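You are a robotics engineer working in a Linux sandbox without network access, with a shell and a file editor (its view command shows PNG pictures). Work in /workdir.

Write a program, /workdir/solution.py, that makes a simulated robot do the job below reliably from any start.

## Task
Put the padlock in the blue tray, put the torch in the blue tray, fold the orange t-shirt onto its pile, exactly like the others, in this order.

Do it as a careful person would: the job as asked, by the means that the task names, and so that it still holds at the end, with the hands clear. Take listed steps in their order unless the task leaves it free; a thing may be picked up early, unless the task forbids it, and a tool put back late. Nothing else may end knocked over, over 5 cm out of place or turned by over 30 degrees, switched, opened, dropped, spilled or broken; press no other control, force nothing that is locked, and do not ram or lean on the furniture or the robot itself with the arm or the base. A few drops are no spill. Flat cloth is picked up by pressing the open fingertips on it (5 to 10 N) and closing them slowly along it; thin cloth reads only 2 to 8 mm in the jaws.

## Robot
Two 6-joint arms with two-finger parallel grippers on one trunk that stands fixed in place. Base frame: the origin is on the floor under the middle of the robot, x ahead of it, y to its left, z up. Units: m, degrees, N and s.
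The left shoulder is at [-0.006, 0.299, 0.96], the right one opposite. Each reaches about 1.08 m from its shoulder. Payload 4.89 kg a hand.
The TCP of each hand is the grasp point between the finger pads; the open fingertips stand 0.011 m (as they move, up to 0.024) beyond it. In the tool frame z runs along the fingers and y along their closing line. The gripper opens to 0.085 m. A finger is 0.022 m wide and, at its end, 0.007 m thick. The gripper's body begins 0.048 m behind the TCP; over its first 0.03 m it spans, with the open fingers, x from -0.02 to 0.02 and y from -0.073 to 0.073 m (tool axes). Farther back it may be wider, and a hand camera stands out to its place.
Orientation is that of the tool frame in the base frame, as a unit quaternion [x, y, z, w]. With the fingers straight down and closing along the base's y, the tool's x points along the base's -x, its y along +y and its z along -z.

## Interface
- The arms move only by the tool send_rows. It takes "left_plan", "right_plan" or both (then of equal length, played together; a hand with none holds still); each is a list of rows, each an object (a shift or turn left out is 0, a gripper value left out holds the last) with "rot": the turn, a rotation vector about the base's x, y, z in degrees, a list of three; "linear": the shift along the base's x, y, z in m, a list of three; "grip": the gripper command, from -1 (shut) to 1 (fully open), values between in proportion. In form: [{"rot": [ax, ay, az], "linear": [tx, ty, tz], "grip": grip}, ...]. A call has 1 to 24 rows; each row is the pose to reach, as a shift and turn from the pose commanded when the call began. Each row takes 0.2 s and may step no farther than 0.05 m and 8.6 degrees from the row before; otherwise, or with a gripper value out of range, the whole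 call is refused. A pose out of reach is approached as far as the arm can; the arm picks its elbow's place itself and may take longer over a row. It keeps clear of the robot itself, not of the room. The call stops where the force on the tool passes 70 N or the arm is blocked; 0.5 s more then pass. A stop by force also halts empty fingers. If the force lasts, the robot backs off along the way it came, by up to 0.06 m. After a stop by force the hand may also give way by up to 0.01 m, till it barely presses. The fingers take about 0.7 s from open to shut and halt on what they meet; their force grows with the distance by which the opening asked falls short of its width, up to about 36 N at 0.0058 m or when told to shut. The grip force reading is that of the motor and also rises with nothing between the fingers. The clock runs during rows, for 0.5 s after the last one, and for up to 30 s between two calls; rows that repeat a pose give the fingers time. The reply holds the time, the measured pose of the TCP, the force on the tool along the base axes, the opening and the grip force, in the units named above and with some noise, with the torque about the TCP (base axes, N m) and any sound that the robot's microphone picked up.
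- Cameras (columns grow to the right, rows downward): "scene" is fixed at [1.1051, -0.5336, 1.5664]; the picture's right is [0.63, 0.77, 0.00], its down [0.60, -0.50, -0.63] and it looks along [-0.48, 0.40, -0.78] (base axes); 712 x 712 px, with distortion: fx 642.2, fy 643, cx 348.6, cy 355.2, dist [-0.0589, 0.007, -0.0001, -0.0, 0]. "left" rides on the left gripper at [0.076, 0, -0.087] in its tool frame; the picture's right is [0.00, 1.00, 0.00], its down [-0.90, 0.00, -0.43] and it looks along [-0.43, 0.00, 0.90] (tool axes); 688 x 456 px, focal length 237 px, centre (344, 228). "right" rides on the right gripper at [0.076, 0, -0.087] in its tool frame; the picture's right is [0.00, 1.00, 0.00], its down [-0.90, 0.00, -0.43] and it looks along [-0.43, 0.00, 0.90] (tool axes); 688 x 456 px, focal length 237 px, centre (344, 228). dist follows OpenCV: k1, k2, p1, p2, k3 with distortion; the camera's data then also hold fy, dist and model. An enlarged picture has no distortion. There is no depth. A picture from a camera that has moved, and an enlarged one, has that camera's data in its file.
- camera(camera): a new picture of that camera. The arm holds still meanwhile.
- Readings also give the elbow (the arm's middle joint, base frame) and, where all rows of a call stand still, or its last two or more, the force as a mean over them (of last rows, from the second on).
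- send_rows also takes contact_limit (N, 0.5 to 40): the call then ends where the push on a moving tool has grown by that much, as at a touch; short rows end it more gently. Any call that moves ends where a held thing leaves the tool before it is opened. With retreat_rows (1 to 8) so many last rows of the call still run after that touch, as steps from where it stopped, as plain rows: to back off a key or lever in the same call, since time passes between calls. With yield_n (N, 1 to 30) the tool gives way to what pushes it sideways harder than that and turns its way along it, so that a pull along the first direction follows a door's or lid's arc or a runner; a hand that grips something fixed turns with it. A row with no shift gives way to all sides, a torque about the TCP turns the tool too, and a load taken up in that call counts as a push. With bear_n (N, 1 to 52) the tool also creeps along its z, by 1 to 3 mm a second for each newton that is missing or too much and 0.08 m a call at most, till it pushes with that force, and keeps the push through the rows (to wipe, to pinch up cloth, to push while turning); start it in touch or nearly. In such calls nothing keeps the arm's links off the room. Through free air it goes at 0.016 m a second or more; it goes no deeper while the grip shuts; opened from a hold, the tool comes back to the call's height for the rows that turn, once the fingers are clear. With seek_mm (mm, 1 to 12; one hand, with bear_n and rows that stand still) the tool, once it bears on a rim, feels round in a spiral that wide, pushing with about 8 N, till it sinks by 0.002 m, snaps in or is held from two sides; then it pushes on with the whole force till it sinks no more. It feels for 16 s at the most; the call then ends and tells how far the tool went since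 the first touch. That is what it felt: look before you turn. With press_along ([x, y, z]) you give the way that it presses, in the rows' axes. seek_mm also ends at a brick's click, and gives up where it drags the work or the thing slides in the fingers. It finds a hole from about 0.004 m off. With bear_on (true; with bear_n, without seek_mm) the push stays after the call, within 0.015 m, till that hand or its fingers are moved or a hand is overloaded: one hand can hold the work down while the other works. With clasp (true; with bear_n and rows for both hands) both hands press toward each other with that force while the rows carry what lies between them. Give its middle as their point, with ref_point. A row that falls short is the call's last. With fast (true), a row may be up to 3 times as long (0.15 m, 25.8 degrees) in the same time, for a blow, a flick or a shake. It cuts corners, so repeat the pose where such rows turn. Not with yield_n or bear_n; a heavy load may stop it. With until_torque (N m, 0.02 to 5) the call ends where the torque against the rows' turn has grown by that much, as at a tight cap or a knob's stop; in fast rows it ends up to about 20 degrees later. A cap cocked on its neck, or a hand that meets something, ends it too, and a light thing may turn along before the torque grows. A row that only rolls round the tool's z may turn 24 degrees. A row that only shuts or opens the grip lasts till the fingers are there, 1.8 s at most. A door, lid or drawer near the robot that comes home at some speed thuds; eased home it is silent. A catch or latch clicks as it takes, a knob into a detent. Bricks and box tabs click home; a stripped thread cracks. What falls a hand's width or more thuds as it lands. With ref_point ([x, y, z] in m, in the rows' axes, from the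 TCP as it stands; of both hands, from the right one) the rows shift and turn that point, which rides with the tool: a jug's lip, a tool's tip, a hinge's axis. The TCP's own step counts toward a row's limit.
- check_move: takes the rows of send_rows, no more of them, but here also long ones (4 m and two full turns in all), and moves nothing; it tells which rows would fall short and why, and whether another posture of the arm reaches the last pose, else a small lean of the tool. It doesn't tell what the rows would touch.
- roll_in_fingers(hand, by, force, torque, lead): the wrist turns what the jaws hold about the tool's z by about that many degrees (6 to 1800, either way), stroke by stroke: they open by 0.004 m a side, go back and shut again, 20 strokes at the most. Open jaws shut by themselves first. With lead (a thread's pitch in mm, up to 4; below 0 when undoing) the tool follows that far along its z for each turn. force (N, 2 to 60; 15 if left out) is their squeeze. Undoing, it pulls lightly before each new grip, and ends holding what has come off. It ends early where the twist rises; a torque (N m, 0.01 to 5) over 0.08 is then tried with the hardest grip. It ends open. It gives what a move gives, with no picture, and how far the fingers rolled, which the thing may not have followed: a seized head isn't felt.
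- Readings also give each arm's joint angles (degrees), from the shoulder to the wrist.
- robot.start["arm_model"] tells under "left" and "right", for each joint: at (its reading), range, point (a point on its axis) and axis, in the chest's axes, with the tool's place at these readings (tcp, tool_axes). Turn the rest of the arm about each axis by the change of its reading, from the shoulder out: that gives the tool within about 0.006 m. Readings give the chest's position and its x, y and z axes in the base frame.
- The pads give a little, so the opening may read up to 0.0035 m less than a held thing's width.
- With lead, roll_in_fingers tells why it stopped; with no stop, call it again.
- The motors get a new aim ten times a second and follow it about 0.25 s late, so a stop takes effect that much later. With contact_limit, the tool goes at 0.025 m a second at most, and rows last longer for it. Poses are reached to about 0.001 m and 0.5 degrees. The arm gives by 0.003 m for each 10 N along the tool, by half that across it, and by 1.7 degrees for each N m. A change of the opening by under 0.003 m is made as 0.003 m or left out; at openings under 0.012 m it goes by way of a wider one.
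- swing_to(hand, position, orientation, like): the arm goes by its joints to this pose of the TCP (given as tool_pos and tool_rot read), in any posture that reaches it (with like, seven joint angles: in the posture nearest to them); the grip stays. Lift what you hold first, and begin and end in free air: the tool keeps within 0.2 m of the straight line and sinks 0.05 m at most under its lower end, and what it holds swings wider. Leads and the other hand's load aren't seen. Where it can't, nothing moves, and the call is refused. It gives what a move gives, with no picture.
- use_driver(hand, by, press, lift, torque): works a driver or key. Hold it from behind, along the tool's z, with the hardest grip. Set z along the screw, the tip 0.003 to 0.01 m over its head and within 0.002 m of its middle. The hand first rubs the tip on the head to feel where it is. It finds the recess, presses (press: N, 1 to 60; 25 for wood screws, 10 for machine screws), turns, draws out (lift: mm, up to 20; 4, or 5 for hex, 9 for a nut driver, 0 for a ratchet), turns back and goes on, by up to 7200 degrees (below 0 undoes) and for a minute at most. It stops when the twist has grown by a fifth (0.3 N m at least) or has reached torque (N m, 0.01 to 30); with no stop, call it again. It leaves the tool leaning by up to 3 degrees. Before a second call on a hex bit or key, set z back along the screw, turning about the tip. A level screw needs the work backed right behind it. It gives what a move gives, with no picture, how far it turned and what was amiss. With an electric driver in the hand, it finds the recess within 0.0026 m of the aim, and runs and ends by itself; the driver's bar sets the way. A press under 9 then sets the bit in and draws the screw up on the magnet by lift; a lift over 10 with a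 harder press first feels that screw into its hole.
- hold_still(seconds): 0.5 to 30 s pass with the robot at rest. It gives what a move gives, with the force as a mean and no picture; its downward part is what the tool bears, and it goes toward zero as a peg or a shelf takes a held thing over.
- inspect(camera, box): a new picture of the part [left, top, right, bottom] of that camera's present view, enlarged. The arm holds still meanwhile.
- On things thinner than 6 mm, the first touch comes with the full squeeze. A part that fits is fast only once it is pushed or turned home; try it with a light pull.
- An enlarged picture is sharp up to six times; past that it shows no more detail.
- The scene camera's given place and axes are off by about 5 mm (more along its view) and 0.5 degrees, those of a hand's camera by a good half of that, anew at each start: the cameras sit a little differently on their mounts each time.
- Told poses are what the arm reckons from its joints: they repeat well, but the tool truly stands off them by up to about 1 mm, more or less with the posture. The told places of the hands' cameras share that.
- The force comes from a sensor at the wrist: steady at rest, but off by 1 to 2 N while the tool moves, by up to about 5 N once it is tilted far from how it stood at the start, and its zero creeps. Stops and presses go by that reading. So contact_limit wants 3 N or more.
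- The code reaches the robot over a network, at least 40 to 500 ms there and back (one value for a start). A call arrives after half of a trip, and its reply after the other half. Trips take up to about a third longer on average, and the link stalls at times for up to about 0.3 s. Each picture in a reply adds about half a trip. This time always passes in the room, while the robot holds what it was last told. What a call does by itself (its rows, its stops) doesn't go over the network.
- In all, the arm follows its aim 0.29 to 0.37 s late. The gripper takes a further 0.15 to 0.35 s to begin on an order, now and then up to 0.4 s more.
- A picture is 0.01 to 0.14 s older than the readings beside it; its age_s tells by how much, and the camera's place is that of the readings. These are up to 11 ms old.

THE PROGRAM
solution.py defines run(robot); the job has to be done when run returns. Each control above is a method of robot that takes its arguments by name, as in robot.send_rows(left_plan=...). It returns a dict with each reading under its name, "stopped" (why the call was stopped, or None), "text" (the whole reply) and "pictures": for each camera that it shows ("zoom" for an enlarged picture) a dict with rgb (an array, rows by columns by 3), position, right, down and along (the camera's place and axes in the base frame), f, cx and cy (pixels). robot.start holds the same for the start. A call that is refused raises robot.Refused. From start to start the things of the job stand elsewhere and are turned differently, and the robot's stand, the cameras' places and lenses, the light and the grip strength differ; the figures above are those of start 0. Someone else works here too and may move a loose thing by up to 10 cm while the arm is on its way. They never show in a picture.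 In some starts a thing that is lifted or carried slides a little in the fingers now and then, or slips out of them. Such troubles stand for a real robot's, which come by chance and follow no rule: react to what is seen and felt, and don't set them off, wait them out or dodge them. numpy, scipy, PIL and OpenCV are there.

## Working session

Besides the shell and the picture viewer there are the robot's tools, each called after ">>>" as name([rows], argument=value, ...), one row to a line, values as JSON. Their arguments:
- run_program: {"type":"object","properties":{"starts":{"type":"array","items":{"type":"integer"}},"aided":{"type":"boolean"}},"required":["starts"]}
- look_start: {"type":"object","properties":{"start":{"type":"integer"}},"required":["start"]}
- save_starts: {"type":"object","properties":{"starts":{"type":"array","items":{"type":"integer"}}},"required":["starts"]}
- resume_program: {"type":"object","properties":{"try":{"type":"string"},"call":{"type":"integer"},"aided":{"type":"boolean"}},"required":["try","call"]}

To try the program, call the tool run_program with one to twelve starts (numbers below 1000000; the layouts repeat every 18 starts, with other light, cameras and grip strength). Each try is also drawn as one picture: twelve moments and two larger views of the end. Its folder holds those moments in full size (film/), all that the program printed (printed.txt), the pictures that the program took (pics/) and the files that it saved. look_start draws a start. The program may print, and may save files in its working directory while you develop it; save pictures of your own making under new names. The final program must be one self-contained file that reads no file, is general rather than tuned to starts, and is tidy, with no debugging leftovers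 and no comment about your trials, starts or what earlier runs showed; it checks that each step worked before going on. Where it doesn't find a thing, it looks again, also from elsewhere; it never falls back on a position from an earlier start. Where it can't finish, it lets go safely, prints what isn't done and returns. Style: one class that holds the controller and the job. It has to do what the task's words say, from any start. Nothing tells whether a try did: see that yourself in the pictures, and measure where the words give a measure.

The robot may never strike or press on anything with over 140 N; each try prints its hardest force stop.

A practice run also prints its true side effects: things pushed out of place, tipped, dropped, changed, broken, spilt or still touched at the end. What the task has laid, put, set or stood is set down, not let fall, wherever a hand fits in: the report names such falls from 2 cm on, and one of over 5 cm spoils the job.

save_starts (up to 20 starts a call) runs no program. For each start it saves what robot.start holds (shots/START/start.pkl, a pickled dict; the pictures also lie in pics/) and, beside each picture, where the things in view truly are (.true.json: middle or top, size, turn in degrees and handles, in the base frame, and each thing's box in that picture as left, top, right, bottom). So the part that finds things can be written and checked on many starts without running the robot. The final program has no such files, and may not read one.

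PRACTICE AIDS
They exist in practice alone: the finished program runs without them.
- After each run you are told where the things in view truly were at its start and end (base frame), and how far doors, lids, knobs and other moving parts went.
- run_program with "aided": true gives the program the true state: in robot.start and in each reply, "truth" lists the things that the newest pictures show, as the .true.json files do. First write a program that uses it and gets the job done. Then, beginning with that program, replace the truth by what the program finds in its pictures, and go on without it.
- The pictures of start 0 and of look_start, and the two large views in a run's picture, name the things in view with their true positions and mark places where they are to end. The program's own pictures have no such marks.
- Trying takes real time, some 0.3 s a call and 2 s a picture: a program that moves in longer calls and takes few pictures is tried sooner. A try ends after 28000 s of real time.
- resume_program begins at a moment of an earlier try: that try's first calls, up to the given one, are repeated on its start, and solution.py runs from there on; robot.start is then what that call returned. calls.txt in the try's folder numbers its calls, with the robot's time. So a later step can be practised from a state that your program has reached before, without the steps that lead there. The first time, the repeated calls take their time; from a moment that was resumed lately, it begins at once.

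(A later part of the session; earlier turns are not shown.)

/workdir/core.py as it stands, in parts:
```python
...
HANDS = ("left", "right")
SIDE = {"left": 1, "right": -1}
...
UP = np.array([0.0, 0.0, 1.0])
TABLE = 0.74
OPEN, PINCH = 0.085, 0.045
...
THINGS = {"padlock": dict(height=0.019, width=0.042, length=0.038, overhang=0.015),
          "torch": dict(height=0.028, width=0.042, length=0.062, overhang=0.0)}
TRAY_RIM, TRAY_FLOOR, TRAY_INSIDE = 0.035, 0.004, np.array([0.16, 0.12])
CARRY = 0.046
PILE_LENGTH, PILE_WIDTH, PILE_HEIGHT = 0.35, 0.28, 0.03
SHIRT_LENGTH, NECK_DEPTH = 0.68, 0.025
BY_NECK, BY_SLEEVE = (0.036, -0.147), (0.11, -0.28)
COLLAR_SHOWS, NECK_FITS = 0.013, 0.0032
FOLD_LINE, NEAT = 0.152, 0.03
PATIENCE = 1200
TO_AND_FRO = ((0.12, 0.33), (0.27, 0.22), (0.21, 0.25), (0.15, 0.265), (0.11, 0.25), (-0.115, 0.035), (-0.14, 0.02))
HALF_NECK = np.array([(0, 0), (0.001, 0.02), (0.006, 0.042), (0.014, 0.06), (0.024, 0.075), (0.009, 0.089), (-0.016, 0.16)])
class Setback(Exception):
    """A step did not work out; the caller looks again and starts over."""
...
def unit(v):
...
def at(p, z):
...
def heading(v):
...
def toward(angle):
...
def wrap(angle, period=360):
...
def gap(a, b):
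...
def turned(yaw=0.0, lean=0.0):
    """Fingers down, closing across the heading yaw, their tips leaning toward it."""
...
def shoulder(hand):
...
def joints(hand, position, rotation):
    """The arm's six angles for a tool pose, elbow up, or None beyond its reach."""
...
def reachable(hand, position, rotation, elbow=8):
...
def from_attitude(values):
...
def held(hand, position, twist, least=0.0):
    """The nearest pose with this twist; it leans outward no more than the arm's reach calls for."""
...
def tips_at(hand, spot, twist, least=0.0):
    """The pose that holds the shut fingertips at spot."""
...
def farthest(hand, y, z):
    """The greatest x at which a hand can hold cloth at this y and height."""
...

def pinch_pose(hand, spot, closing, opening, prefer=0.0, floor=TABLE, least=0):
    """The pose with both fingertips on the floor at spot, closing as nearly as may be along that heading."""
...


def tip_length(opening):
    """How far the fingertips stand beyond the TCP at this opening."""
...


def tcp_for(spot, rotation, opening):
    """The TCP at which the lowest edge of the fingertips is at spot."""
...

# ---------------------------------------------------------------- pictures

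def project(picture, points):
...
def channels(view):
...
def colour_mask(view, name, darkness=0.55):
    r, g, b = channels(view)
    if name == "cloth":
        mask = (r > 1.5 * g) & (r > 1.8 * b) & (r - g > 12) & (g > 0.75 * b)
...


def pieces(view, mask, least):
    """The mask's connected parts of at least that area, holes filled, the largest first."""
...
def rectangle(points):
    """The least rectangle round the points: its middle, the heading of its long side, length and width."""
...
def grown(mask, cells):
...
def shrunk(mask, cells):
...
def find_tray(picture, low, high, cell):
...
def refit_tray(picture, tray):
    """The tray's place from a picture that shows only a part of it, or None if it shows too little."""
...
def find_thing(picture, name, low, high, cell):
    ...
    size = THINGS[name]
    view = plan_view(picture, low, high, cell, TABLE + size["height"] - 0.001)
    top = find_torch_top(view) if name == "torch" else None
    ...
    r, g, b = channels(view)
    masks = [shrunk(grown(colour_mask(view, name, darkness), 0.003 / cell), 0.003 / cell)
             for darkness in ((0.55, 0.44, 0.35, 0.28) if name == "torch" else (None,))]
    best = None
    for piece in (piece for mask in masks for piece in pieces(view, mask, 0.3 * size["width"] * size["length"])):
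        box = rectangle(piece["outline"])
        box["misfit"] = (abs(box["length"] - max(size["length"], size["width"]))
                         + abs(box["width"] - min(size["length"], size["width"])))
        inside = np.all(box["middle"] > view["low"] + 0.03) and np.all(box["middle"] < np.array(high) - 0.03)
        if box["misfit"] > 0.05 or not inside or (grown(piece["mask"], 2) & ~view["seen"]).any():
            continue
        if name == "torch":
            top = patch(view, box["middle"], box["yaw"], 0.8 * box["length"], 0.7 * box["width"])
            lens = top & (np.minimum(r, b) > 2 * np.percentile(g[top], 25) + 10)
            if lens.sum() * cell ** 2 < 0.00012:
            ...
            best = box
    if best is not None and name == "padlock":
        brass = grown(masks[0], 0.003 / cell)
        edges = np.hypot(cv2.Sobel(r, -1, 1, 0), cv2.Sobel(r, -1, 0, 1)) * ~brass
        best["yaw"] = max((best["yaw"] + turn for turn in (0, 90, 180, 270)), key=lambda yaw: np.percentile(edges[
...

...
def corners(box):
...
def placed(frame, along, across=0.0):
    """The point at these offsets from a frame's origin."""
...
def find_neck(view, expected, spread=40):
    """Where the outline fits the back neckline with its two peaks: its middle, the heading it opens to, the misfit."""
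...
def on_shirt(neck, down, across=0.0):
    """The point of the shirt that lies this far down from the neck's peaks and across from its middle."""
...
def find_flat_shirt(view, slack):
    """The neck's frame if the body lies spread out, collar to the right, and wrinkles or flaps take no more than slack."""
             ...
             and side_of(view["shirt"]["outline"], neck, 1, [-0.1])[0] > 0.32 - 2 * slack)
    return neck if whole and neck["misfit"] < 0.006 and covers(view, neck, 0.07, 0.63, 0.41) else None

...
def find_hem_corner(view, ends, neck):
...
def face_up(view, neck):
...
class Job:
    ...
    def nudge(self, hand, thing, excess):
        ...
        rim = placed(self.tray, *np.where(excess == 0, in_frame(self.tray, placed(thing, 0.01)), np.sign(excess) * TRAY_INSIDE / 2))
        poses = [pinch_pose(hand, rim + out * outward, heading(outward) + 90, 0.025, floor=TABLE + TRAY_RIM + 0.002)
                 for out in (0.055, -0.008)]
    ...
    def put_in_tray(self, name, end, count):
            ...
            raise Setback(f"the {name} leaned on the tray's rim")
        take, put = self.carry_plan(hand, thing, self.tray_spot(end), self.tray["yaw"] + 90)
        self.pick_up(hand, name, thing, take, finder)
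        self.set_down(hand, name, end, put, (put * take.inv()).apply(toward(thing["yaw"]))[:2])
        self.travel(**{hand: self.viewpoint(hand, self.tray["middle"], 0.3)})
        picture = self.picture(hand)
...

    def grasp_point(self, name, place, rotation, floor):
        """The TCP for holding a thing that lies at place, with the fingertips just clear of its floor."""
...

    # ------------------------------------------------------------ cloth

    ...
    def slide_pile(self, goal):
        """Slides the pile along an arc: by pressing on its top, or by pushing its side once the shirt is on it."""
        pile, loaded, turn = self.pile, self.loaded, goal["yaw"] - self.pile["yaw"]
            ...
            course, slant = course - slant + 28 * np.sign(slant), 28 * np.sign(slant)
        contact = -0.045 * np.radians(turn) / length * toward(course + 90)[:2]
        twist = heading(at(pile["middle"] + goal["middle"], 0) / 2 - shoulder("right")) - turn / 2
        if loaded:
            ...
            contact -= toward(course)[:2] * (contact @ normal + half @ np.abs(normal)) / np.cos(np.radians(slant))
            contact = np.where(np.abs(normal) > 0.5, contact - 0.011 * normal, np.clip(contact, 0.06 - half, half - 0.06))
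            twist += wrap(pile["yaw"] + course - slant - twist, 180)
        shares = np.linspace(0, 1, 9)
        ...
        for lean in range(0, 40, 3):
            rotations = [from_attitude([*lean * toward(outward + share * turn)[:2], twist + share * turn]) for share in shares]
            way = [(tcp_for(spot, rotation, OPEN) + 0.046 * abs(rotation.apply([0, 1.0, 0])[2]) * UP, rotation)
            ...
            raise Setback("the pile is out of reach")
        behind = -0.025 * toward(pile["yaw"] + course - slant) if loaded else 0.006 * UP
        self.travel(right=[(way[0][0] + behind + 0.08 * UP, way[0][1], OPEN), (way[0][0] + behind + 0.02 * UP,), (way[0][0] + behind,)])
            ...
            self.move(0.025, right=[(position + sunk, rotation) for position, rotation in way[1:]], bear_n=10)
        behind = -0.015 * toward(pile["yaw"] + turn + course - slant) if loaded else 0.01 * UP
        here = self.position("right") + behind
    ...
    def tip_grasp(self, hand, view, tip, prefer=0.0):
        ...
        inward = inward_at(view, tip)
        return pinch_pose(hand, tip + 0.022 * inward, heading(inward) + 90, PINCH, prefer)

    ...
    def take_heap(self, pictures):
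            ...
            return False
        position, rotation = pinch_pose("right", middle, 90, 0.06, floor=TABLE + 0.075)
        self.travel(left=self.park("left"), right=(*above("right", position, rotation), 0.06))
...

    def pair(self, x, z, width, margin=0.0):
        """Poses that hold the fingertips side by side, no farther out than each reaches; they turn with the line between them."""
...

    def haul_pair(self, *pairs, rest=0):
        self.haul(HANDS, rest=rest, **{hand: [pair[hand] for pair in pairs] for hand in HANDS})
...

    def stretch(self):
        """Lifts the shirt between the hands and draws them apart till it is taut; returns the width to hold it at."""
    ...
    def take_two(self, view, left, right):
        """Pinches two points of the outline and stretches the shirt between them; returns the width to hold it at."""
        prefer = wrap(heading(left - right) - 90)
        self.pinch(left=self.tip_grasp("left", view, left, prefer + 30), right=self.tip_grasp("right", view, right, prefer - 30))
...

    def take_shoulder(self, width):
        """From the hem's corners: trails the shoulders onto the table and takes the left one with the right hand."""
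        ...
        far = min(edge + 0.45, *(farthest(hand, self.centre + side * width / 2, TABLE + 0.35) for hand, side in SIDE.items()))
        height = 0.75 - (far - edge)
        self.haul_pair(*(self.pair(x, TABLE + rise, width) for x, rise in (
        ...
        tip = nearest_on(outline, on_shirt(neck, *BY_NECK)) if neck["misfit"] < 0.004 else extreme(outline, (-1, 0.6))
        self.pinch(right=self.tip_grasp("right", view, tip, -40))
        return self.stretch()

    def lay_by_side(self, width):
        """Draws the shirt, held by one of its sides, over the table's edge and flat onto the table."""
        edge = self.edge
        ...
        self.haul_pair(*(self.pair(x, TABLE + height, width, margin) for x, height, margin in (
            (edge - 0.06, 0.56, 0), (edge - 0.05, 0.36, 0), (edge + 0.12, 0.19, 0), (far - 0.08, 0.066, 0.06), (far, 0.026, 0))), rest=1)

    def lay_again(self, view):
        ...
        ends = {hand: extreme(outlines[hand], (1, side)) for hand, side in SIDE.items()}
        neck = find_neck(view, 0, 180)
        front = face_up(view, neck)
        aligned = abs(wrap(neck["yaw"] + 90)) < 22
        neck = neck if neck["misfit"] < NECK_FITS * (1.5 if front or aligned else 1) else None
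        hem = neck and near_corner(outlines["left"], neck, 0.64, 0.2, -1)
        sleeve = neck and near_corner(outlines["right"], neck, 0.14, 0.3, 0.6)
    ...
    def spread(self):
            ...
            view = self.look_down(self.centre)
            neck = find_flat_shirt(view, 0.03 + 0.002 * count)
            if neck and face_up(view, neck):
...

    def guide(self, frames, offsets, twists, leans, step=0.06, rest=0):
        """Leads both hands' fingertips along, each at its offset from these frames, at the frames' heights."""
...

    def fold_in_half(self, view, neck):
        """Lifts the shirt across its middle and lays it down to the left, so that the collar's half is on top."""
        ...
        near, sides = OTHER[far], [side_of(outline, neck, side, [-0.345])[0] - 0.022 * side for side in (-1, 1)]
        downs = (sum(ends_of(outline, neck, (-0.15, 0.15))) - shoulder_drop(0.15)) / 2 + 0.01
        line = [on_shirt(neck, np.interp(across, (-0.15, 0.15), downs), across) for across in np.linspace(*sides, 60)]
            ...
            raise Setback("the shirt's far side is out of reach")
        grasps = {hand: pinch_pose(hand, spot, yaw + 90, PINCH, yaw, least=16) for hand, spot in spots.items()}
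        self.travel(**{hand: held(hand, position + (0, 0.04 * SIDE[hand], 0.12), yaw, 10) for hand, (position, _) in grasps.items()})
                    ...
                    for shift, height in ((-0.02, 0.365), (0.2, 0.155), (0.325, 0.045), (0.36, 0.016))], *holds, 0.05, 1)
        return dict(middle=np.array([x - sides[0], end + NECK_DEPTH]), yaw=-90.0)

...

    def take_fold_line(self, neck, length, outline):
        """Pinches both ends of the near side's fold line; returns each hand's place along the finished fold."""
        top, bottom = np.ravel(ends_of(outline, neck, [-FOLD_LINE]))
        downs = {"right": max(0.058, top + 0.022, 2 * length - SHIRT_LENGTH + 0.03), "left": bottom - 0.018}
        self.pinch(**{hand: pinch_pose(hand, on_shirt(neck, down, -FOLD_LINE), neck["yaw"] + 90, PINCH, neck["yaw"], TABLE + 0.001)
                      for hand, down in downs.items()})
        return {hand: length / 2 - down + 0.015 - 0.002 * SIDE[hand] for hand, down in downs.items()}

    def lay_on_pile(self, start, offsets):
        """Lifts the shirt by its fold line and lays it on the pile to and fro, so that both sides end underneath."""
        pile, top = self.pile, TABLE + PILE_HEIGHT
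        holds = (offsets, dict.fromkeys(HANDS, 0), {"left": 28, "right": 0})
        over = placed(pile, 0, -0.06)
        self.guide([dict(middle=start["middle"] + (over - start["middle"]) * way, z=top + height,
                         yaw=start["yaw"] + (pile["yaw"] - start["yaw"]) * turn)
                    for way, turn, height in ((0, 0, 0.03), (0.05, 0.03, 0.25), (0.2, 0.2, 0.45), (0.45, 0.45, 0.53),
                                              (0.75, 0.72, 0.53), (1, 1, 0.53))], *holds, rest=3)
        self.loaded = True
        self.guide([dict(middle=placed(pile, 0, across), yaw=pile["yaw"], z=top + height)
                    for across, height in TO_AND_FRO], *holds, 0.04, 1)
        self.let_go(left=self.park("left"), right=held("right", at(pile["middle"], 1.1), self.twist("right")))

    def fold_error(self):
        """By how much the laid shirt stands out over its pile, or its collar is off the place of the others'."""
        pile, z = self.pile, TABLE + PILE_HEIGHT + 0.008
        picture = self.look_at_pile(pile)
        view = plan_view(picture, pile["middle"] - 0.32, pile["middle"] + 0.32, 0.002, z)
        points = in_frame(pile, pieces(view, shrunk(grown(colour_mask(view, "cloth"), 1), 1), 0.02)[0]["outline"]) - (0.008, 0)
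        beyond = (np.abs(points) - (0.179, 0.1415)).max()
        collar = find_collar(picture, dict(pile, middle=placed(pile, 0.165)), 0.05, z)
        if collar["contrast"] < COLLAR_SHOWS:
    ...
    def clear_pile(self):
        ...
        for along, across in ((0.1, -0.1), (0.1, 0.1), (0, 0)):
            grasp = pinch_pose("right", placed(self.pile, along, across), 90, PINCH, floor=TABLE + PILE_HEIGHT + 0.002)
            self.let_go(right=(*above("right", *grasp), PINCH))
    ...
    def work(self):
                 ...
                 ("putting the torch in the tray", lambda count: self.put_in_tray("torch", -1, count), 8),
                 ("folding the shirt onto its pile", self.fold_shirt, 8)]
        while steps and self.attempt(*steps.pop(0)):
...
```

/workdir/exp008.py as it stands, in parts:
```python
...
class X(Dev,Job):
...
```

View /workdir/view/g.png

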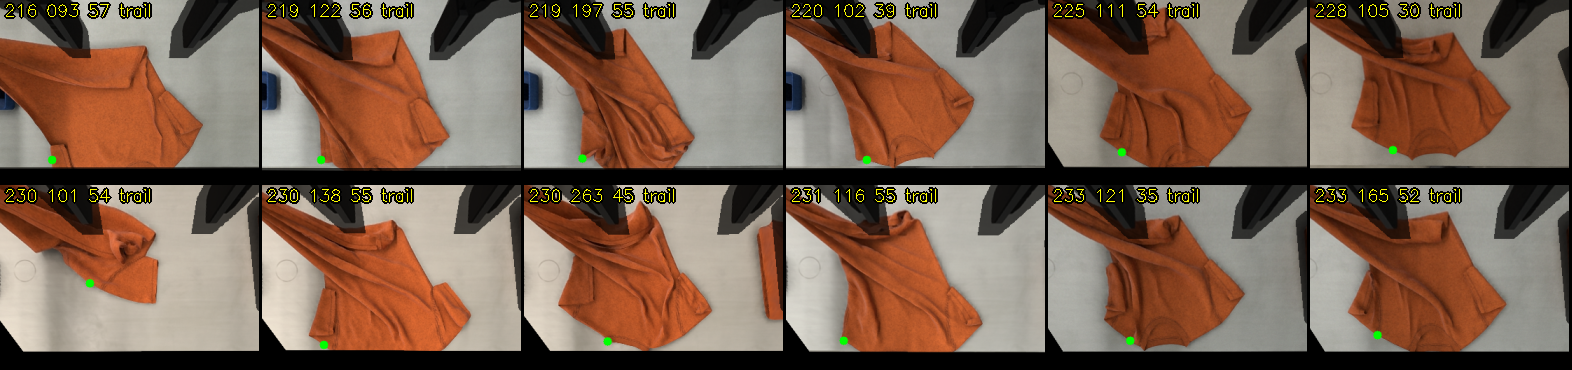

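```bash
cd /workdir && python3 - <<'E'
s=open('core.py').read()
def rep(a,b,n=1):
    global s
    assert s.count(a)==n,(s.count(a),a)
    s=s.replace(a,b)
def between(a,b,new):
    global s
    i=s.index(a); j=s.index(b,i); s=s[:i]+new+s[j:]
# constants
rep("CARRY = 0.046","CARRY = 0.053")
rep("COLLAR_SHOWS, NECK_FITS = 0.013, 0.0032","COLLAR_SHOWS, NECK_FITS, NECK_MAY_FIT = 0.016, 0.0032, 0.0047")
rep("FOLD_LINE, NEAT = 0.152, 0.03","FOLD_LINE, ALL_LAYERS, NEAT = 0.136, 0.004, 0.025")
rep("TO_AND_FRO = ((0.12, 0.33), (0.27, 0.22), (0.21, 0.25), (0.15, 0.265), (0.11, 0.25), (-0.115, 0.035), (-0.14, 0.02))",
    "TO_AND_FRO = ((0.12, 0.314), (0.262, 0.208), (0.206, 0.236), (0.15, 0.251), (0.112, 0.237), (-0.1, 0.04), (-0.124, 0.025))")
# pinch_pose
between("def pinch_pose","def tip_length",'''def pinch_pose(hand, spot, facing, opening, prefer=None, floor=TABLE, least=0):
    """The pose with both fingertips on the floor at spot, closing as nearly as may be across the heading facing.

    Given a heading to prefer, the hand may also be turned by half a turn toward it.
    """
    outward = heading(at(spot, 0) - shoulder(hand))
    for swerve in sorted(range(-90, 90, 10), key=abs):
        yaws = [facing + swerve]
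        if prefer is not None:
            yaws = sorted((yaws[0], yaws[0] + 180), key=lambda yaw: abs(wrap(yaw - prefer)))
        for yaw, lean in itertools.product(yaws, range(least, 45, 4)):
            rotation = turned(yaw, lean * np.sign(np.cos(np.radians(yaw - outward))))
            position = tcp_for(at(spot, floor), rotation, opening)
            if (reachable(hand, position, rotation, 20) and reachable(hand, position + 0.06 * UP, rotation, 12)
                    and abs(joints(hand, position, rotation)[5]) < 158):
                return position, rotation
    raise Setback("a place is out of reach")


''')
rep("pinch_pose(hand, rim + out * outward, heading(outward) + 90, 0.025, floor=TABLE + TRAY_RIM + 0.002)","pinch_pose(hand, rim + out * outward, heading(outward), 0.025, 0, TABLE + TRAY_RIM + 0.002)")
rep("return pinch_pose(hand, tip + 0.022 * inward, heading(inward) + 90, PINCH, prefer)","return pinch_pose(hand, tip + 0.022 * inward, heading(inward), PINCH, prefer)")
rep('pinch_pose("right", middle, 90, 0.06, floor=TABLE + 0.075)','pinch_pose("right", middle, 0, 0.06, floor=TABLE + 0.075)')
rep('pinch_pose("right", placed(self.pile, along, across), 90, PINCH, floor=','pinch_pose("right", placed(self.pile, along, across), 0, PINCH, floor=')
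# finder
between('''    r, g, b = channels(view)
    masks = [shrunk(grown(colour_mask(view, name, darkness)''','''    if best is not None and name == "padlock":''','''    masks = [shrunk(grown(colour_mask(view, name, darkness), 0.003 / cell), 0.003 / cell)
             for darkness in ((0.55, 0.44, 0.35, 0.28) if name == "torch" else (None,))]
    best, least = None, 0.025 if name == "torch" else 0.05
    for mask in masks:
        for piece in pieces(view, mask, 0.3 * size["width"] * size["length"]):
            box = rectangle(piece["outline"])
            misfit = (abs(box["length"] - max(size["length"], size["width"]))
                      + abs(box["width"] - min(size["length"], size["width"])))
            inside = np.all(box["middle"] > view["low"] + 0.03) and np.all(box["middle"] < np.array(high) - 0.03)
            solid = mask[piece["mask"]].mean() > 0.6 and view["seen"][grown(piece["mask"], 2)].all()
            if misfit < least and inside and solid:
                best, least = box, misfit
''')
rep('''        brass = grown(masks[0], 0.003 / cell)
        edges = np.hypot(cv2.Sobel(r, -1, 1, 0), cv2.Sobel(r, -1, 0, 1)) * ~brass''','''        red = channels(view)[0]
        edges = np.hypot(cv2.Sobel(red, -1, 1, 0), cv2.Sobel(red, -1, 0, 1)) * ~grown(masks[0], 0.003 / cell)''')
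rep('''TABLE + size["height"] - 0.001)''','''TABLE + size["height"] - 0.0015)''')
# rigid
between('''        take, put = self.carry_plan(hand, thing, self.tray_spot(end)''','''        self.travel(**{hand: self.viewpoint(hand, self.tray["middle"], 0.3)})''','''        hold = self.holds(name, thing)[count % 3 == 2]
        take, put = self.carry_plan(hand, hold, self.tray_spot(end), self.tray["yaw"] + hold["lies"])
        self.pick_up(hand, hold, take, finder, thing["middle"])
        self.set_down(hand, hold, end, put, (put * take.inv()).apply(toward(hold["yaw"]))[:2])
''')
between("    def grasp_point(","    # ------------------------------------------------------------ cloth",'''    def holds(self, name, thing):
        """The holds on a thing's sides and on its ends; first the one that leaves the fingers clear of the tray."""
        def room(hold):
            fingers = in_frame(self.tray, corners(dict(hold, length=0.022, width=hold["width"] + 0.036)))
            return min(0.008, (np.abs(fingers) - TRAY_INSIDE / 2).max(axis=1).min())

        sides = dict(THINGS[name], name=name, middle=thing["middle"], yaw=thing["yaw"], lies=90)
        ends = dict(sides, middle=placed(thing, sides["overhang"]), yaw=thing["yaw"] + 90, lies=0,
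                    width=sides["length"] + 2 * sides["overhang"], overhang=0.0)
        return sorted((sides, ends), key=room, reverse=True)

    def pick_up(self, hand, hold, take, finder, middle):
        """Takes the thing that was seen at middle, if it is still there, and notes how wide it reads in the jaws."""
        wide, grasp = min(OPEN, hold["width"] + 0.022), grasp_point(hold, hold["middle"], take, TABLE)
        self.travel(**{hand: (grasp + 0.07 * UP, take, OPEN)})
        again = finder(self.picture(hand), middle - 0.15, middle + 0.15, 0.001)
        if again is None or gap(again["middle"], middle) > 0.012:
            raise Setback(f"the {hold['name']} has been moved")
        self.move(**{hand: [(grasp + 0.05 * UP, take, wide), (grasp + 0.036 * UP, take)]}, rest=1)
        touched = self.move(**{hand: (grasp, take)}, contact_limit=6)
        if not touched:
            self.grip(hand, 0)
        if touched or not -0.018 < self.opening(hand) - hold["width"] < 0.007:
            self.move(**{hand: [(None, None, wide), (grasp + 0.1 * UP, take)]})
            raise Setback(f"the {hold['name']} did not come between the jaws")
        hold["width"] = self.opening(hand)
        self.carry(hand, hold, [(grasp + 0.02 * UP, take), (grasp + CARRY * UP, take)])

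    def set_down(self, hand, hold, end, put, pointing):
        """Carries the thing just over the tray's rim, checks where the tray is now, and lowers it to a touch."""
        for _ in range(4):
            place = self.tray_spot(end) - hold["overhang"] * pointing
            goal = grasp_point(hold, place, put, TABLE + TRAY_FLOOR)
            self.carry(hand, hold, (goal + (CARRY - TRAY_FLOOR) * UP, put))
            tray = (refit_tray(self.picture(hand), self.tray)
                    or find_tray(self.picture("scene"), self.tray["middle"] - 0.3, self.tray["middle"] + 0.3, 0.002) or self.tray)
            if gap(tray["middle"], self.tray["middle"]) < 0.008 and abs(wrap(tray["yaw"] - self.tray["yaw"], 180)) < 5:
                break
            twist = Rot.from_euler("z", wrap(tray["yaw"] - self.tray["yaw"], 180), degrees=True)
            put, pointing, self.tray = twist * put, twist.apply(at(pointing, 0))[:2], tray
        self.move(**{hand: (goal - 0.004 * UP, put)}, contact_limit=5)
        if self.opening(hand) > 0.02 and self.position(hand)[2] > goal[2] + 0.018:
            self.move(**{hand: (self.position(hand) + 0.006 * UP,)})
            inward = unit(at(self.tray["middle"] - place, 0))
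            self.move(**{hand: (self.position(hand) + 0.012 * inward,)})
            self.move(**{hand: (goal + 0.012 * inward - 0.004 * UP, put)}, contact_limit=5)
        here = self.position(hand)
        self.move(**{hand: [(None, None, hold["width"] + 0.014), (), (here + 0.02 * UP,), (here + 0.1 * UP,)]})

    def carry(self, hand, hold, way):
        self.move(**{hand: way})
        if self.now["stopped"] or self.opening(hand) < hold["width"] - 0.009:
            if self.opening(hand) > hold["width"] - 0.009:
                self.move(**{hand: (self.position(hand) - CARRY * UP,)}, contact_limit=5)
            self.move(**{hand: [(None, None, hold["width"] + 0.015), (self.position(hand) + 0.1 * UP,)]})
            raise Setback(f"the {hold['name']} slipped out of the jaws")

''')
rep('''# ---------------------------------------------------------------- pictures
''','''def grasp_point(hold, place, rotation, floor):
    """The TCP for this hold on a thing that lies at place, with the fingertips just clear of its floor."""
    along = rotation.apply(UP)
    height = tcp_for(at(place, floor + 0.004), rotation, hold["width"])[2]
    middle = at(place, floor + hold["height"] / 2 + 0.002)
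    return middle + along * (height - middle[2]) / along[2]


# ---------------------------------------------------------------- pictures
''')
# pile push
rep("contact - 0.011 * normal","contact - 0.02 * normal")
rep('''            rotations = [from_attitude([*lean * toward(outward + share * turn)[:2], twist + share * turn]) for share in shares]''',
'''            rotations = [from_attitude([*(lean * toward(outward + swing) + 25 * loaded * toward(side + swing))[:2], twist + swing])
                         for swing in shares * turn]''')
rep('''        contact = -0.045 * np.radians(turn) / length * toward(course + 90)[:2]
''','''        side = pile["yaw"] + course - slant
        contact = -0.045 * np.radians(turn) / length * toward(course + 90)[:2]
''')
rep('''twist += wrap(pile["yaw"] + course - slant - twist, 180)''','''twist += wrap(side - twist, 180)''')
rep('''behind = -0.025 * toward(pile["yaw"] + course - slant) if''','''behind = -0.04 * toward(side) if''')
rep('''behind = -0.015 * toward(pile["yaw"] + turn + course - slant) if''','''behind = -0.025 * toward(side + turn) if''')
rep('''by pressing on its top, or by pushing its side once the shirt is on it."""''','''by pressing on its top or, once the shirt is on it, with the fingertips on its side."""''')
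# pair / stretch
between("    def pair(","    def haul_pair",'''    def pair(self, x, z, width, margin=0.0, twists=None):
        """Poses that hold the fingertips side by side, no farther out than each reaches."""
        ys = {hand: self.centre + side * width / 2 for hand, side in SIDE.items()}
        return {hand: tips_at(hand, np.array([min(x, farthest(hand, y, z) - margin), y, z]), twists[hand] if twists else self.twist(hand))
                for hand, y in ys.items()}

''')
between("    def stretch(","        extra = ",'''    def stretch(self, left_turn=None):
        """Lifts the shirt between the hands and draws them apart till it is taut; returns the width to hold it at.

        So that the cloth is not wrung, the hands turn with the line between them, or the left by as much as its corner will.
        """
        turn = wrap(90 - heading(self.tips("left") - self.tips("right")))
        twists = {hand: np.clip(self.twist(hand) + turn, -100, 100) for hand in HANDS}
        if left_turn is not None:
            twists["left"] = np.clip(self.twist("left") + left_turn, -100, 140)
        width = min(0.68, self.held_width() - 0.02)
        self.haul_pair(self.raised(0.06), self.pair(self.edge + 0.16, 1.08, width, twists=twists),
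                       self.pair(self.edge - 0.01, 1.33, width, twists=twists), rest=1)
''')
between('''        prefer = wrap(heading(left - right) - 90)''','''    def take_shoulder''','''        self.pinch(left=self.tip_grasp("left", view, left, None),
                   right=self.tip_grasp("right", view, right, wrap(heading(left - right) - 90) - 30))
        return self.stretch(wrap(-40 - heading(inward_at(view, left))))

''')
rep('''"""Pinches two points of the outline and stretches''','''"""Pinches a corner of the hem and another point of the outline and stretches''')
rep("height = 0.75 - (far - edge)","height = 0.825 - (far - edge)")
rep('''self.pinch(right=self.tip_grasp("right", view, tip, -40))
        return self.stretch()''','''self.pinch(right=self.tip_grasp("right", view, tip, -40))
        return self.stretch(180)''')
rep('''(edge - 0.06, 0.56, 0), (edge - 0.05, 0.36, 0), (edge + 0.12, 0.19, 0), (far - 0.08, 0.066, 0.06), (far, 0.026, 0))), rest=1)''',
'''(edge - 0.06, 0.56, 0), (edge - 0.05, 0.37, 0), (edge + 0.12, 0.26, 0), (far - 0.11, 0.2, 0.12), (far - 0.045, 0.1, 0.055),
            (far, 0.026, 0))), rest=1)''')
rep('''"""Draws the shirt, held by one of its sides, over the table's edge and flat onto the table."""''',
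    '''"""Draws the shirt, held by one of its sides, over the table's edge; the collar comes down last, without dragging."""''')
# decisions
between('''        neck = find_neck(view, 0, 180)
        front''','''        hem = neck and near_corner''','''        neck = find_neck(view, 0, 180)
        front, aligned = face_up(view, neck), abs(wrap(neck["yaw"] + 90)) < 22
        likely = aligned or (abs(wrap(neck["yaw"])) > 100 and find_hem_corner(view, ends, neck)[1] is None)
        neck = neck if neck["misfit"] < (0.0056 if front else NECK_MAY_FIT if likely else NECK_FITS) else None
''')
rep('''return neck if whole and neck["misfit"] < 0.006 and''','''return neck if whole and neck["misfit"] < NECK_FITS and''')
rep("find_flat_shirt(view, 0.03 + 0.002 * count)","find_flat_shirt(view, min(0.04, 0.03 + 0.002 * count))")
# halving
between("    def guide(","    def fold_in_half",'''    def guide(self, frames, offsets, step=0.06, rest=0):
        """Leads both hands' fingertips along, each at its offset from these frames, at the frames' heights and leans."""
        self.haul(HANDS, step, rest=rest, **{
            hand: [tips_at(hand, at(placed(frame, offsets[hand]), frame["z"]), frame["yaw"], frame["leans"].get(hand, 0))
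                   for frame in frames] for hand in HANDS})

''')
between('''        grasps = {hand: pinch_pose(hand, spot, yaw + 90''','''        return dict(middle=np.array([x - sides[0]''','''        leans = {near: 0, far: int(np.interp(width, (0.33, 0.38), (16, 36)))}
        grasps = {hand: pinch_pose(hand, spot, yaw, PINCH, least=leans[hand]) for hand, spot in spots.items()}
        self.travel(**{hand: held(hand, position + (0, 0.04 * SIDE[hand], 0.12), yaw, leans[hand])
                       for hand, (position, _) in grasps.items()})
        self.pinch(**grasps)
        x = min(self.edge + 0.06, limits[far] - width)
        start, hanging, offsets = spots[near], np.array([x, end - 0.03]), {near: 0, far: width + 0.003}
        self.guide([dict(middle=start + (hanging - start) * share, yaw=yaw * (1 - share), z=TABLE + height, leans=lean)
                    for share, height, lean in ((0, 0.06, leans), (0.6, 0.25, leans), (1, 0.4, {near: 36}))], offsets, rest=2)
        self.guide([dict(middle=np.array([x, end + shift]), yaw=0, z=TABLE + height, leans={near: 36})
                    for shift, height in ((-0.02, 0.365), (0.2, 0.155), (0.325, 0.045), (0.36, 0.016))], offsets, 0.05, 1)
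''')
rep("- shoulder_drop(0.15)) / 2 + 0.01","- shoulder_drop(0.15)) / 2 + 0.007")
between("    def take_fold_line(","    def fold_error",'''    def take_fold_line(self, neck, length, outline):
        """Pinches all layers at both ends of the near side's fold line; returns each hand's place along the finished fold."""
        def grasp(hand):
            return pinch_pose(hand, on_shirt(neck, downs[hand], -FOLD_LINE), neck["yaw"], PINCH, floor=TABLE + 0.0005)

        top, bottom = np.ravel(ends_of(outline, neck, [-FOLD_LINE]))
        downs = {"right": max(0.068, top + 0.028, 2 * length - SHIRT_LENGTH + 0.035), "left": bottom - 0.018}
        self.pinch(**{hand: grasp(hand) for hand in HANDS})
        for shift in (0.012, 0.012, -0.018):
            if self.opening("right") > ALL_LAYERS:
                break
            downs["right"] += shift
            self.move(right=[(None, None, PINCH), (), (self.position("right") + 0.03 * UP,)])
            self.pinch(right=grasp("right"))
        return {hand: length / 2 - down + 0.015 - 0.002 * SIDE[hand] for hand, down in downs.items()}

    def lay_on_pile(self, start, offsets):
        """Lifts the shirt by its fold line and lays it on the pile to and fro, so that both sides end underneath."""
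        pile, top, leans = self.pile, TABLE + PILE_HEIGHT, {"left": 28}
        over = placed(pile, 0, -0.06)
        self.guide([dict(middle=start["middle"] + (over - start["middle"]) * way, z=top + height, leans=leans,
                         yaw=start["yaw"] + (pile["yaw"] - start["yaw"]) * turn)
                    for way, turn, height in ((0, 0, 0.03), (0.05, 0.03, 0.25), (0.2, 0.2, 0.44), (0.45, 0.45, 0.515),
                                              (0.75, 0.72, 0.515), (1, 1, 0.515))], offsets, rest=2)
        self.loaded = True
        self.guide([dict(middle=placed(pile, 0, across), yaw=pile["yaw"], z=top + height, leans=leans)
                    for across, height in TO_AND_FRO], offsets, 0.04, 1)
        self.let_go(left=self.park("left"), right=held("right", at(pile["middle"], 1.1), self.twist("right")))

''')
rep('''("folding the shirt onto its pile", self.fold_shirt, 8)''','''("folding the shirt onto its pile", self.fold_shirt, 12)''')
open('core.py','w').write(s)
E
grep -n "pinch_pose\|def force\|self.force" core.py; (python3 dry.py HT > /tmp/d1.txt 2>&1 &) ; python3 dry.py NT 2>&1 | cut -c1-420; sleep 20; cut -c1-420 /tmp/d1.txt
```

```text
154:def pinch_pose(hand, spot, facing, opening, prefer=None, floor=TABLE, least=0):
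591:    def force(self, hand):
756:        poses = [pinch_pose(hand, rim + out * outward, heading(outward), 0.025, 0, TABLE + TRAY_RIM + 0.002)
1006:        return pinch_pose(hand, tip + 0.022 * inward, heading(inward), PINCH, prefer)
1020:        position, rotation = pinch_pose("right", middle, 0, 0.06, floor=TABLE + 0.075)
1244:        grasps = {hand: pinch_pose(hand, spot, yaw, PINCH, least=leans[hand]) for hand, spot in spots.items()}
1290:            return pinch_pose(hand, on_shirt(neck, downs[hand], -FOLD_LINE), neck["yaw"], PINCH, floor=TABLE + 0.0005)
1357:            grasp = pinch_pose("right", placed(self.pile, along, across), 0, PINCH, floor=TABLE + PILE_HEIGHT + 0.002)
0 e0.60 c-0.26 t 226 w0.34 ax0.19 (0.79, -0.51, -50) (0.79, -0.51, -46) {}
1 e0.50 c0.00 t 215 w0.43 ax0.23 (0.68, -0.31, 0) (0.68, -0.31, 0) {}
2 e0.50 c-0.06 t 219 w0.43 ax0.23 (0.68, -0.31, 0) (0.68, -0.31, 0) {}
3 e0.45 c-0.01 t 210 w0.43 ax0.26 (0.66, -0.36, -10) (0.66, -0.36, -10) {}
4 e0.55 c-0.11 t 229 w0.37 ax0.21 (0.76, -0.34, -18) (0.76, -0.34, -18) {}
5 e0.45 c-0.01 t 208 w0.43 ax0.26 (0.64, -0.35, -5) (0.64, -0.35, -5) {}
6 e0.55 c-0.11 t 216 w0.37 ax0.21 (0.76, -0.34, -18) (0.76, -0.34, -18) {}
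7 e0.50 c-0.06 t 219 w0.43 ax0.23 (0.68, -0.31, 0) (0.68, -0.31, 0) {}
8 e0.45 c-0.11 t 213 w0.43 ax0.26 (0.64, -0.35, -5) (0.64, -0.35, -5) {}
9 e0.55 c0.07 t 212 w0.41 ax0.22 (0.73, -0.28, 0) (0.73, -0.28, 0) {}
10 e0.45 c0.00 t 209 w0.43 ax0.26 (0.66, -0.36, -10) (0.66, -0.36, -10) {}
12 e0.45 c0.07 t 215 w0.43 ax0.26 (0.64, -0.31, 5) (0.64, -0.31, 5) {}
13 e0.45 c-0.11 t 215 w0.43 ax0.26 (0.64, -0.35, -5) (0.64, -0.35, -5) {}
14 e0.60 c0.08 t 210 w0.38 ax0.20 (0.78, -0.25, 0) (0.78, -0.25, 0) {}
15 e0.60 c0.08 t 201 w0.38 ax0.20 (0.78, -0.25, 0) (0.78, -0.25, 0) {}
16 e0.60 c0.08 t 209 w0.38 ax0.20 (0.8, -0.27, -8) (0.8, -0.27, -8) {}
17 e0.55 c0.07 t 203 w0.41 ax0.22 (0.73, -0.28, 0) (0.73, -0.28, 0) {}
0 e0.60 c-0.26 t 241 w0.34 ax0.19 (0.79, -0.51, -50) (0.79, -0.51, -46) {}
1 e0.50 c0.00 t 232 w0.43 ax0.23 (0.68, -0.31, 0) (0.68, -0.31, 0) {}
2 e0.50 c-0.06 t 235 w0.43 ax0.23 (0.68, -0.31, 0) (0.68, -0.31, 0) {}
3 e0.45 c-0.01 t 227 w0.43 ax0.26 (0.66, -0.36, -10) (0.66, -0.36, -10) {}
4 e0.55 c-0.11 t 245 w0.37 ax0.21 (0.76, -0.34, -18) (0.76, -0.34, -18) {}
5 e0.45 c-0.01 t 225 w0.43 ax0.26 (0.64, -0.35, -5) (0.64, -0.35, -5) {}
6 e0.55 c-0.11 t 232 w0.37 ax0.21 (0.76, -0.34, -18) (0.76, -0.34, -18) {}
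7 e0.50 c-0.06 t 235 w0.43 ax0.23 (0.68, -0.31, 0) (0.68, -0.31, 0) {}
8 e0.45 c-0.11 t 229 w0.43 ax0.26 (0.64, -0.35, -5) (0.64, -0.35, -5) {}
9 e0.55 c0.07 t 228 w0.41 ax0.22 (0.73, -0.28, 0) (0.73, -0.28, 0) {}
10 e0.45 c0.00 t 225 w0.43 ax0.26 (0.66, -0.36, -10) (0.66, -0.36, -10) {}
12 e0.45 c0.07 t 231 w0.43 ax0.26 (0.64, -0.31, 5) (0.64, -0.31, 5) {}
13 e0.45 c-0.11 t 231 w0.43 ax0.26 (0.64, -0.35, -5) (0.64, -0.35, -5) {}
14 e0.60 c0.08 t 226 w0.38 ax0.20 (0.78, -0.25, 0) (0.78, -0.25, 0) {}
15 e0.60 c0.08 t 218 w0.38 ax0.20 (0.78, -0.25, 0) (0.78, -0.25, 0) {}
16 e0.60 c0.08 t 225 w0.38 ax0.20 (0.8, -0.27, -8) (0.8, -0.27, -8) {}
17 e0.55 c0.07 t 219 w0.41 ax0.22 (0.73, -0.28, 0) (0.73, -0.28, 0) {}
```

```bash
cd /workdir; ls; wc -l core.py devtail.py; cat mk.sh; cat devtail.py
```

```text
__pycache__
ba.py
cl.py
core.py
core_007.py
core_008.py
core_011.py
core_012.py
core_013.py
core_014.py
dev.py
devtail.py
dry.py
ds.pkl
ds.py
dv.py
ev.py
exp007.py
exp008.py
fake.py
fc.py
fin.py
fz.py
g1.py
geo.py
hh.py
lib.py
m.py
mk.sh
mont.py
mont2.py
pics
runs
shots
solution.py
st.py
start0
t1.py
t2.py
t3.py
t4.py
t5.py
top.py
tt.py
tt2.py
tv.py
view
z.py
zz.py
 1418 core.py
   45 devtail.py
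 1463 total
#!/bin/sh
cd /workdir; (cat core.py; sed "s/@LIMIT@/$1/" devtail.py) > solution.py; python3 -c "import solution"


# ======================= development wrapper
import os, re, time, traceback
LIMIT = @LIMIT@
class X(Job):
    def __init__(s, robot):
        s.t0=time.time(); s.f=open('log.txt','w'); s.truth={}; s.note(robot.start); super().__init__(robot)
        Setback.__init__=lambda e,*a: s.say('SETBACK',*a) or Exception.__init__(e,*a)
    def say(s,*a): print(*a,file=s.f,flush=True)
    def note(s,o):
        for t in o.get('truth') or []: s.truth[t['name']]=t
    def where(s):
        return '<'.join([f.name for f in traceback.extract_stack()[:-2] if f.name not in('send','play','move','travel','run','<module>','grip','picture','<lambda>','attempt','work','<dictcomp>','<listcomp>') and 'solution' in f.filename][::-1][:4])
    def send(s,**plan):
        if time.time()-s.t0>LIMIT: raise TimeoutError
        r=super().send(**plan); o=s.now; s.note(o)
        hs=[h for h in HANDS if h+'_plan' in plan]
        s.say(f"[{time.time()-s.t0:5.0f}] t={o['time_s']} {s.where()} n={len(plan[hs[0]+'_plan'])}"+''.join(f" | {h[0]} {np.round(s.position(h),3).tolist()} F{np.round(s.force(h),1).tolist()} w{s.opening(h)*1000:.1f}" for h in hs))
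        extra=[l for l in o['text'].split('\n') if not re.match(r'(time_s|left_|right_|chest|(left|right) joints allow|stops so far)',l)]
        if extra: s.say('     !!',extra)
        return r
    def picture(s,c):
        cam=s.robot.camera
        class R:
            def camera(_,camera):
                o=cam(camera=camera); s.note(o); return o
        rb=s.robot; s.robot=R()
        try: p=super().picture(c)
        finally: s.robot=rb
        t=s.truth.get('orange t-shirt')
        last=sorted(f for f in os.listdir('pics') if f.endswith('.png'))[-1]
        s.say('   pic',last,s.where(),*([t.get('own_corners'),t.get('neck'),t.get('lies_open')] if t else []))
        return p
    def make_room(s):
        super().make_room(); s.say('yc',s.centre,'edge',s.edge,s.low,s.high); s.say('PILE',s.pile['middle'].tolist(),s.pile['yaw'])
    def measure_half(s,n):
        r=super().measure_half(n); s.say('HALF',r[0]['middle'].round(4).tolist(),round(r[0]['yaw'],1),round(r[0]['contrast'],4),round(r[1],4)); return r
    def fold_error(s):
        s.say('LAID',s.pile['middle'].tolist(),s.pile['yaw']); e=super().fold_error(); s.say('ERROR',round(e,4),s.pile['middle'].tolist(),s.pile['yaw']); s.picture('scene'); print('fold error',round(e,4)); return e
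def run(robot):
    x=X(robot)
    try: x.work(); print('ended at',x.now['time_s'])
    except TimeoutError: print('timeout')
    except Exception: x.say(traceback.format_exc()); print(traceback.format_exc())
```

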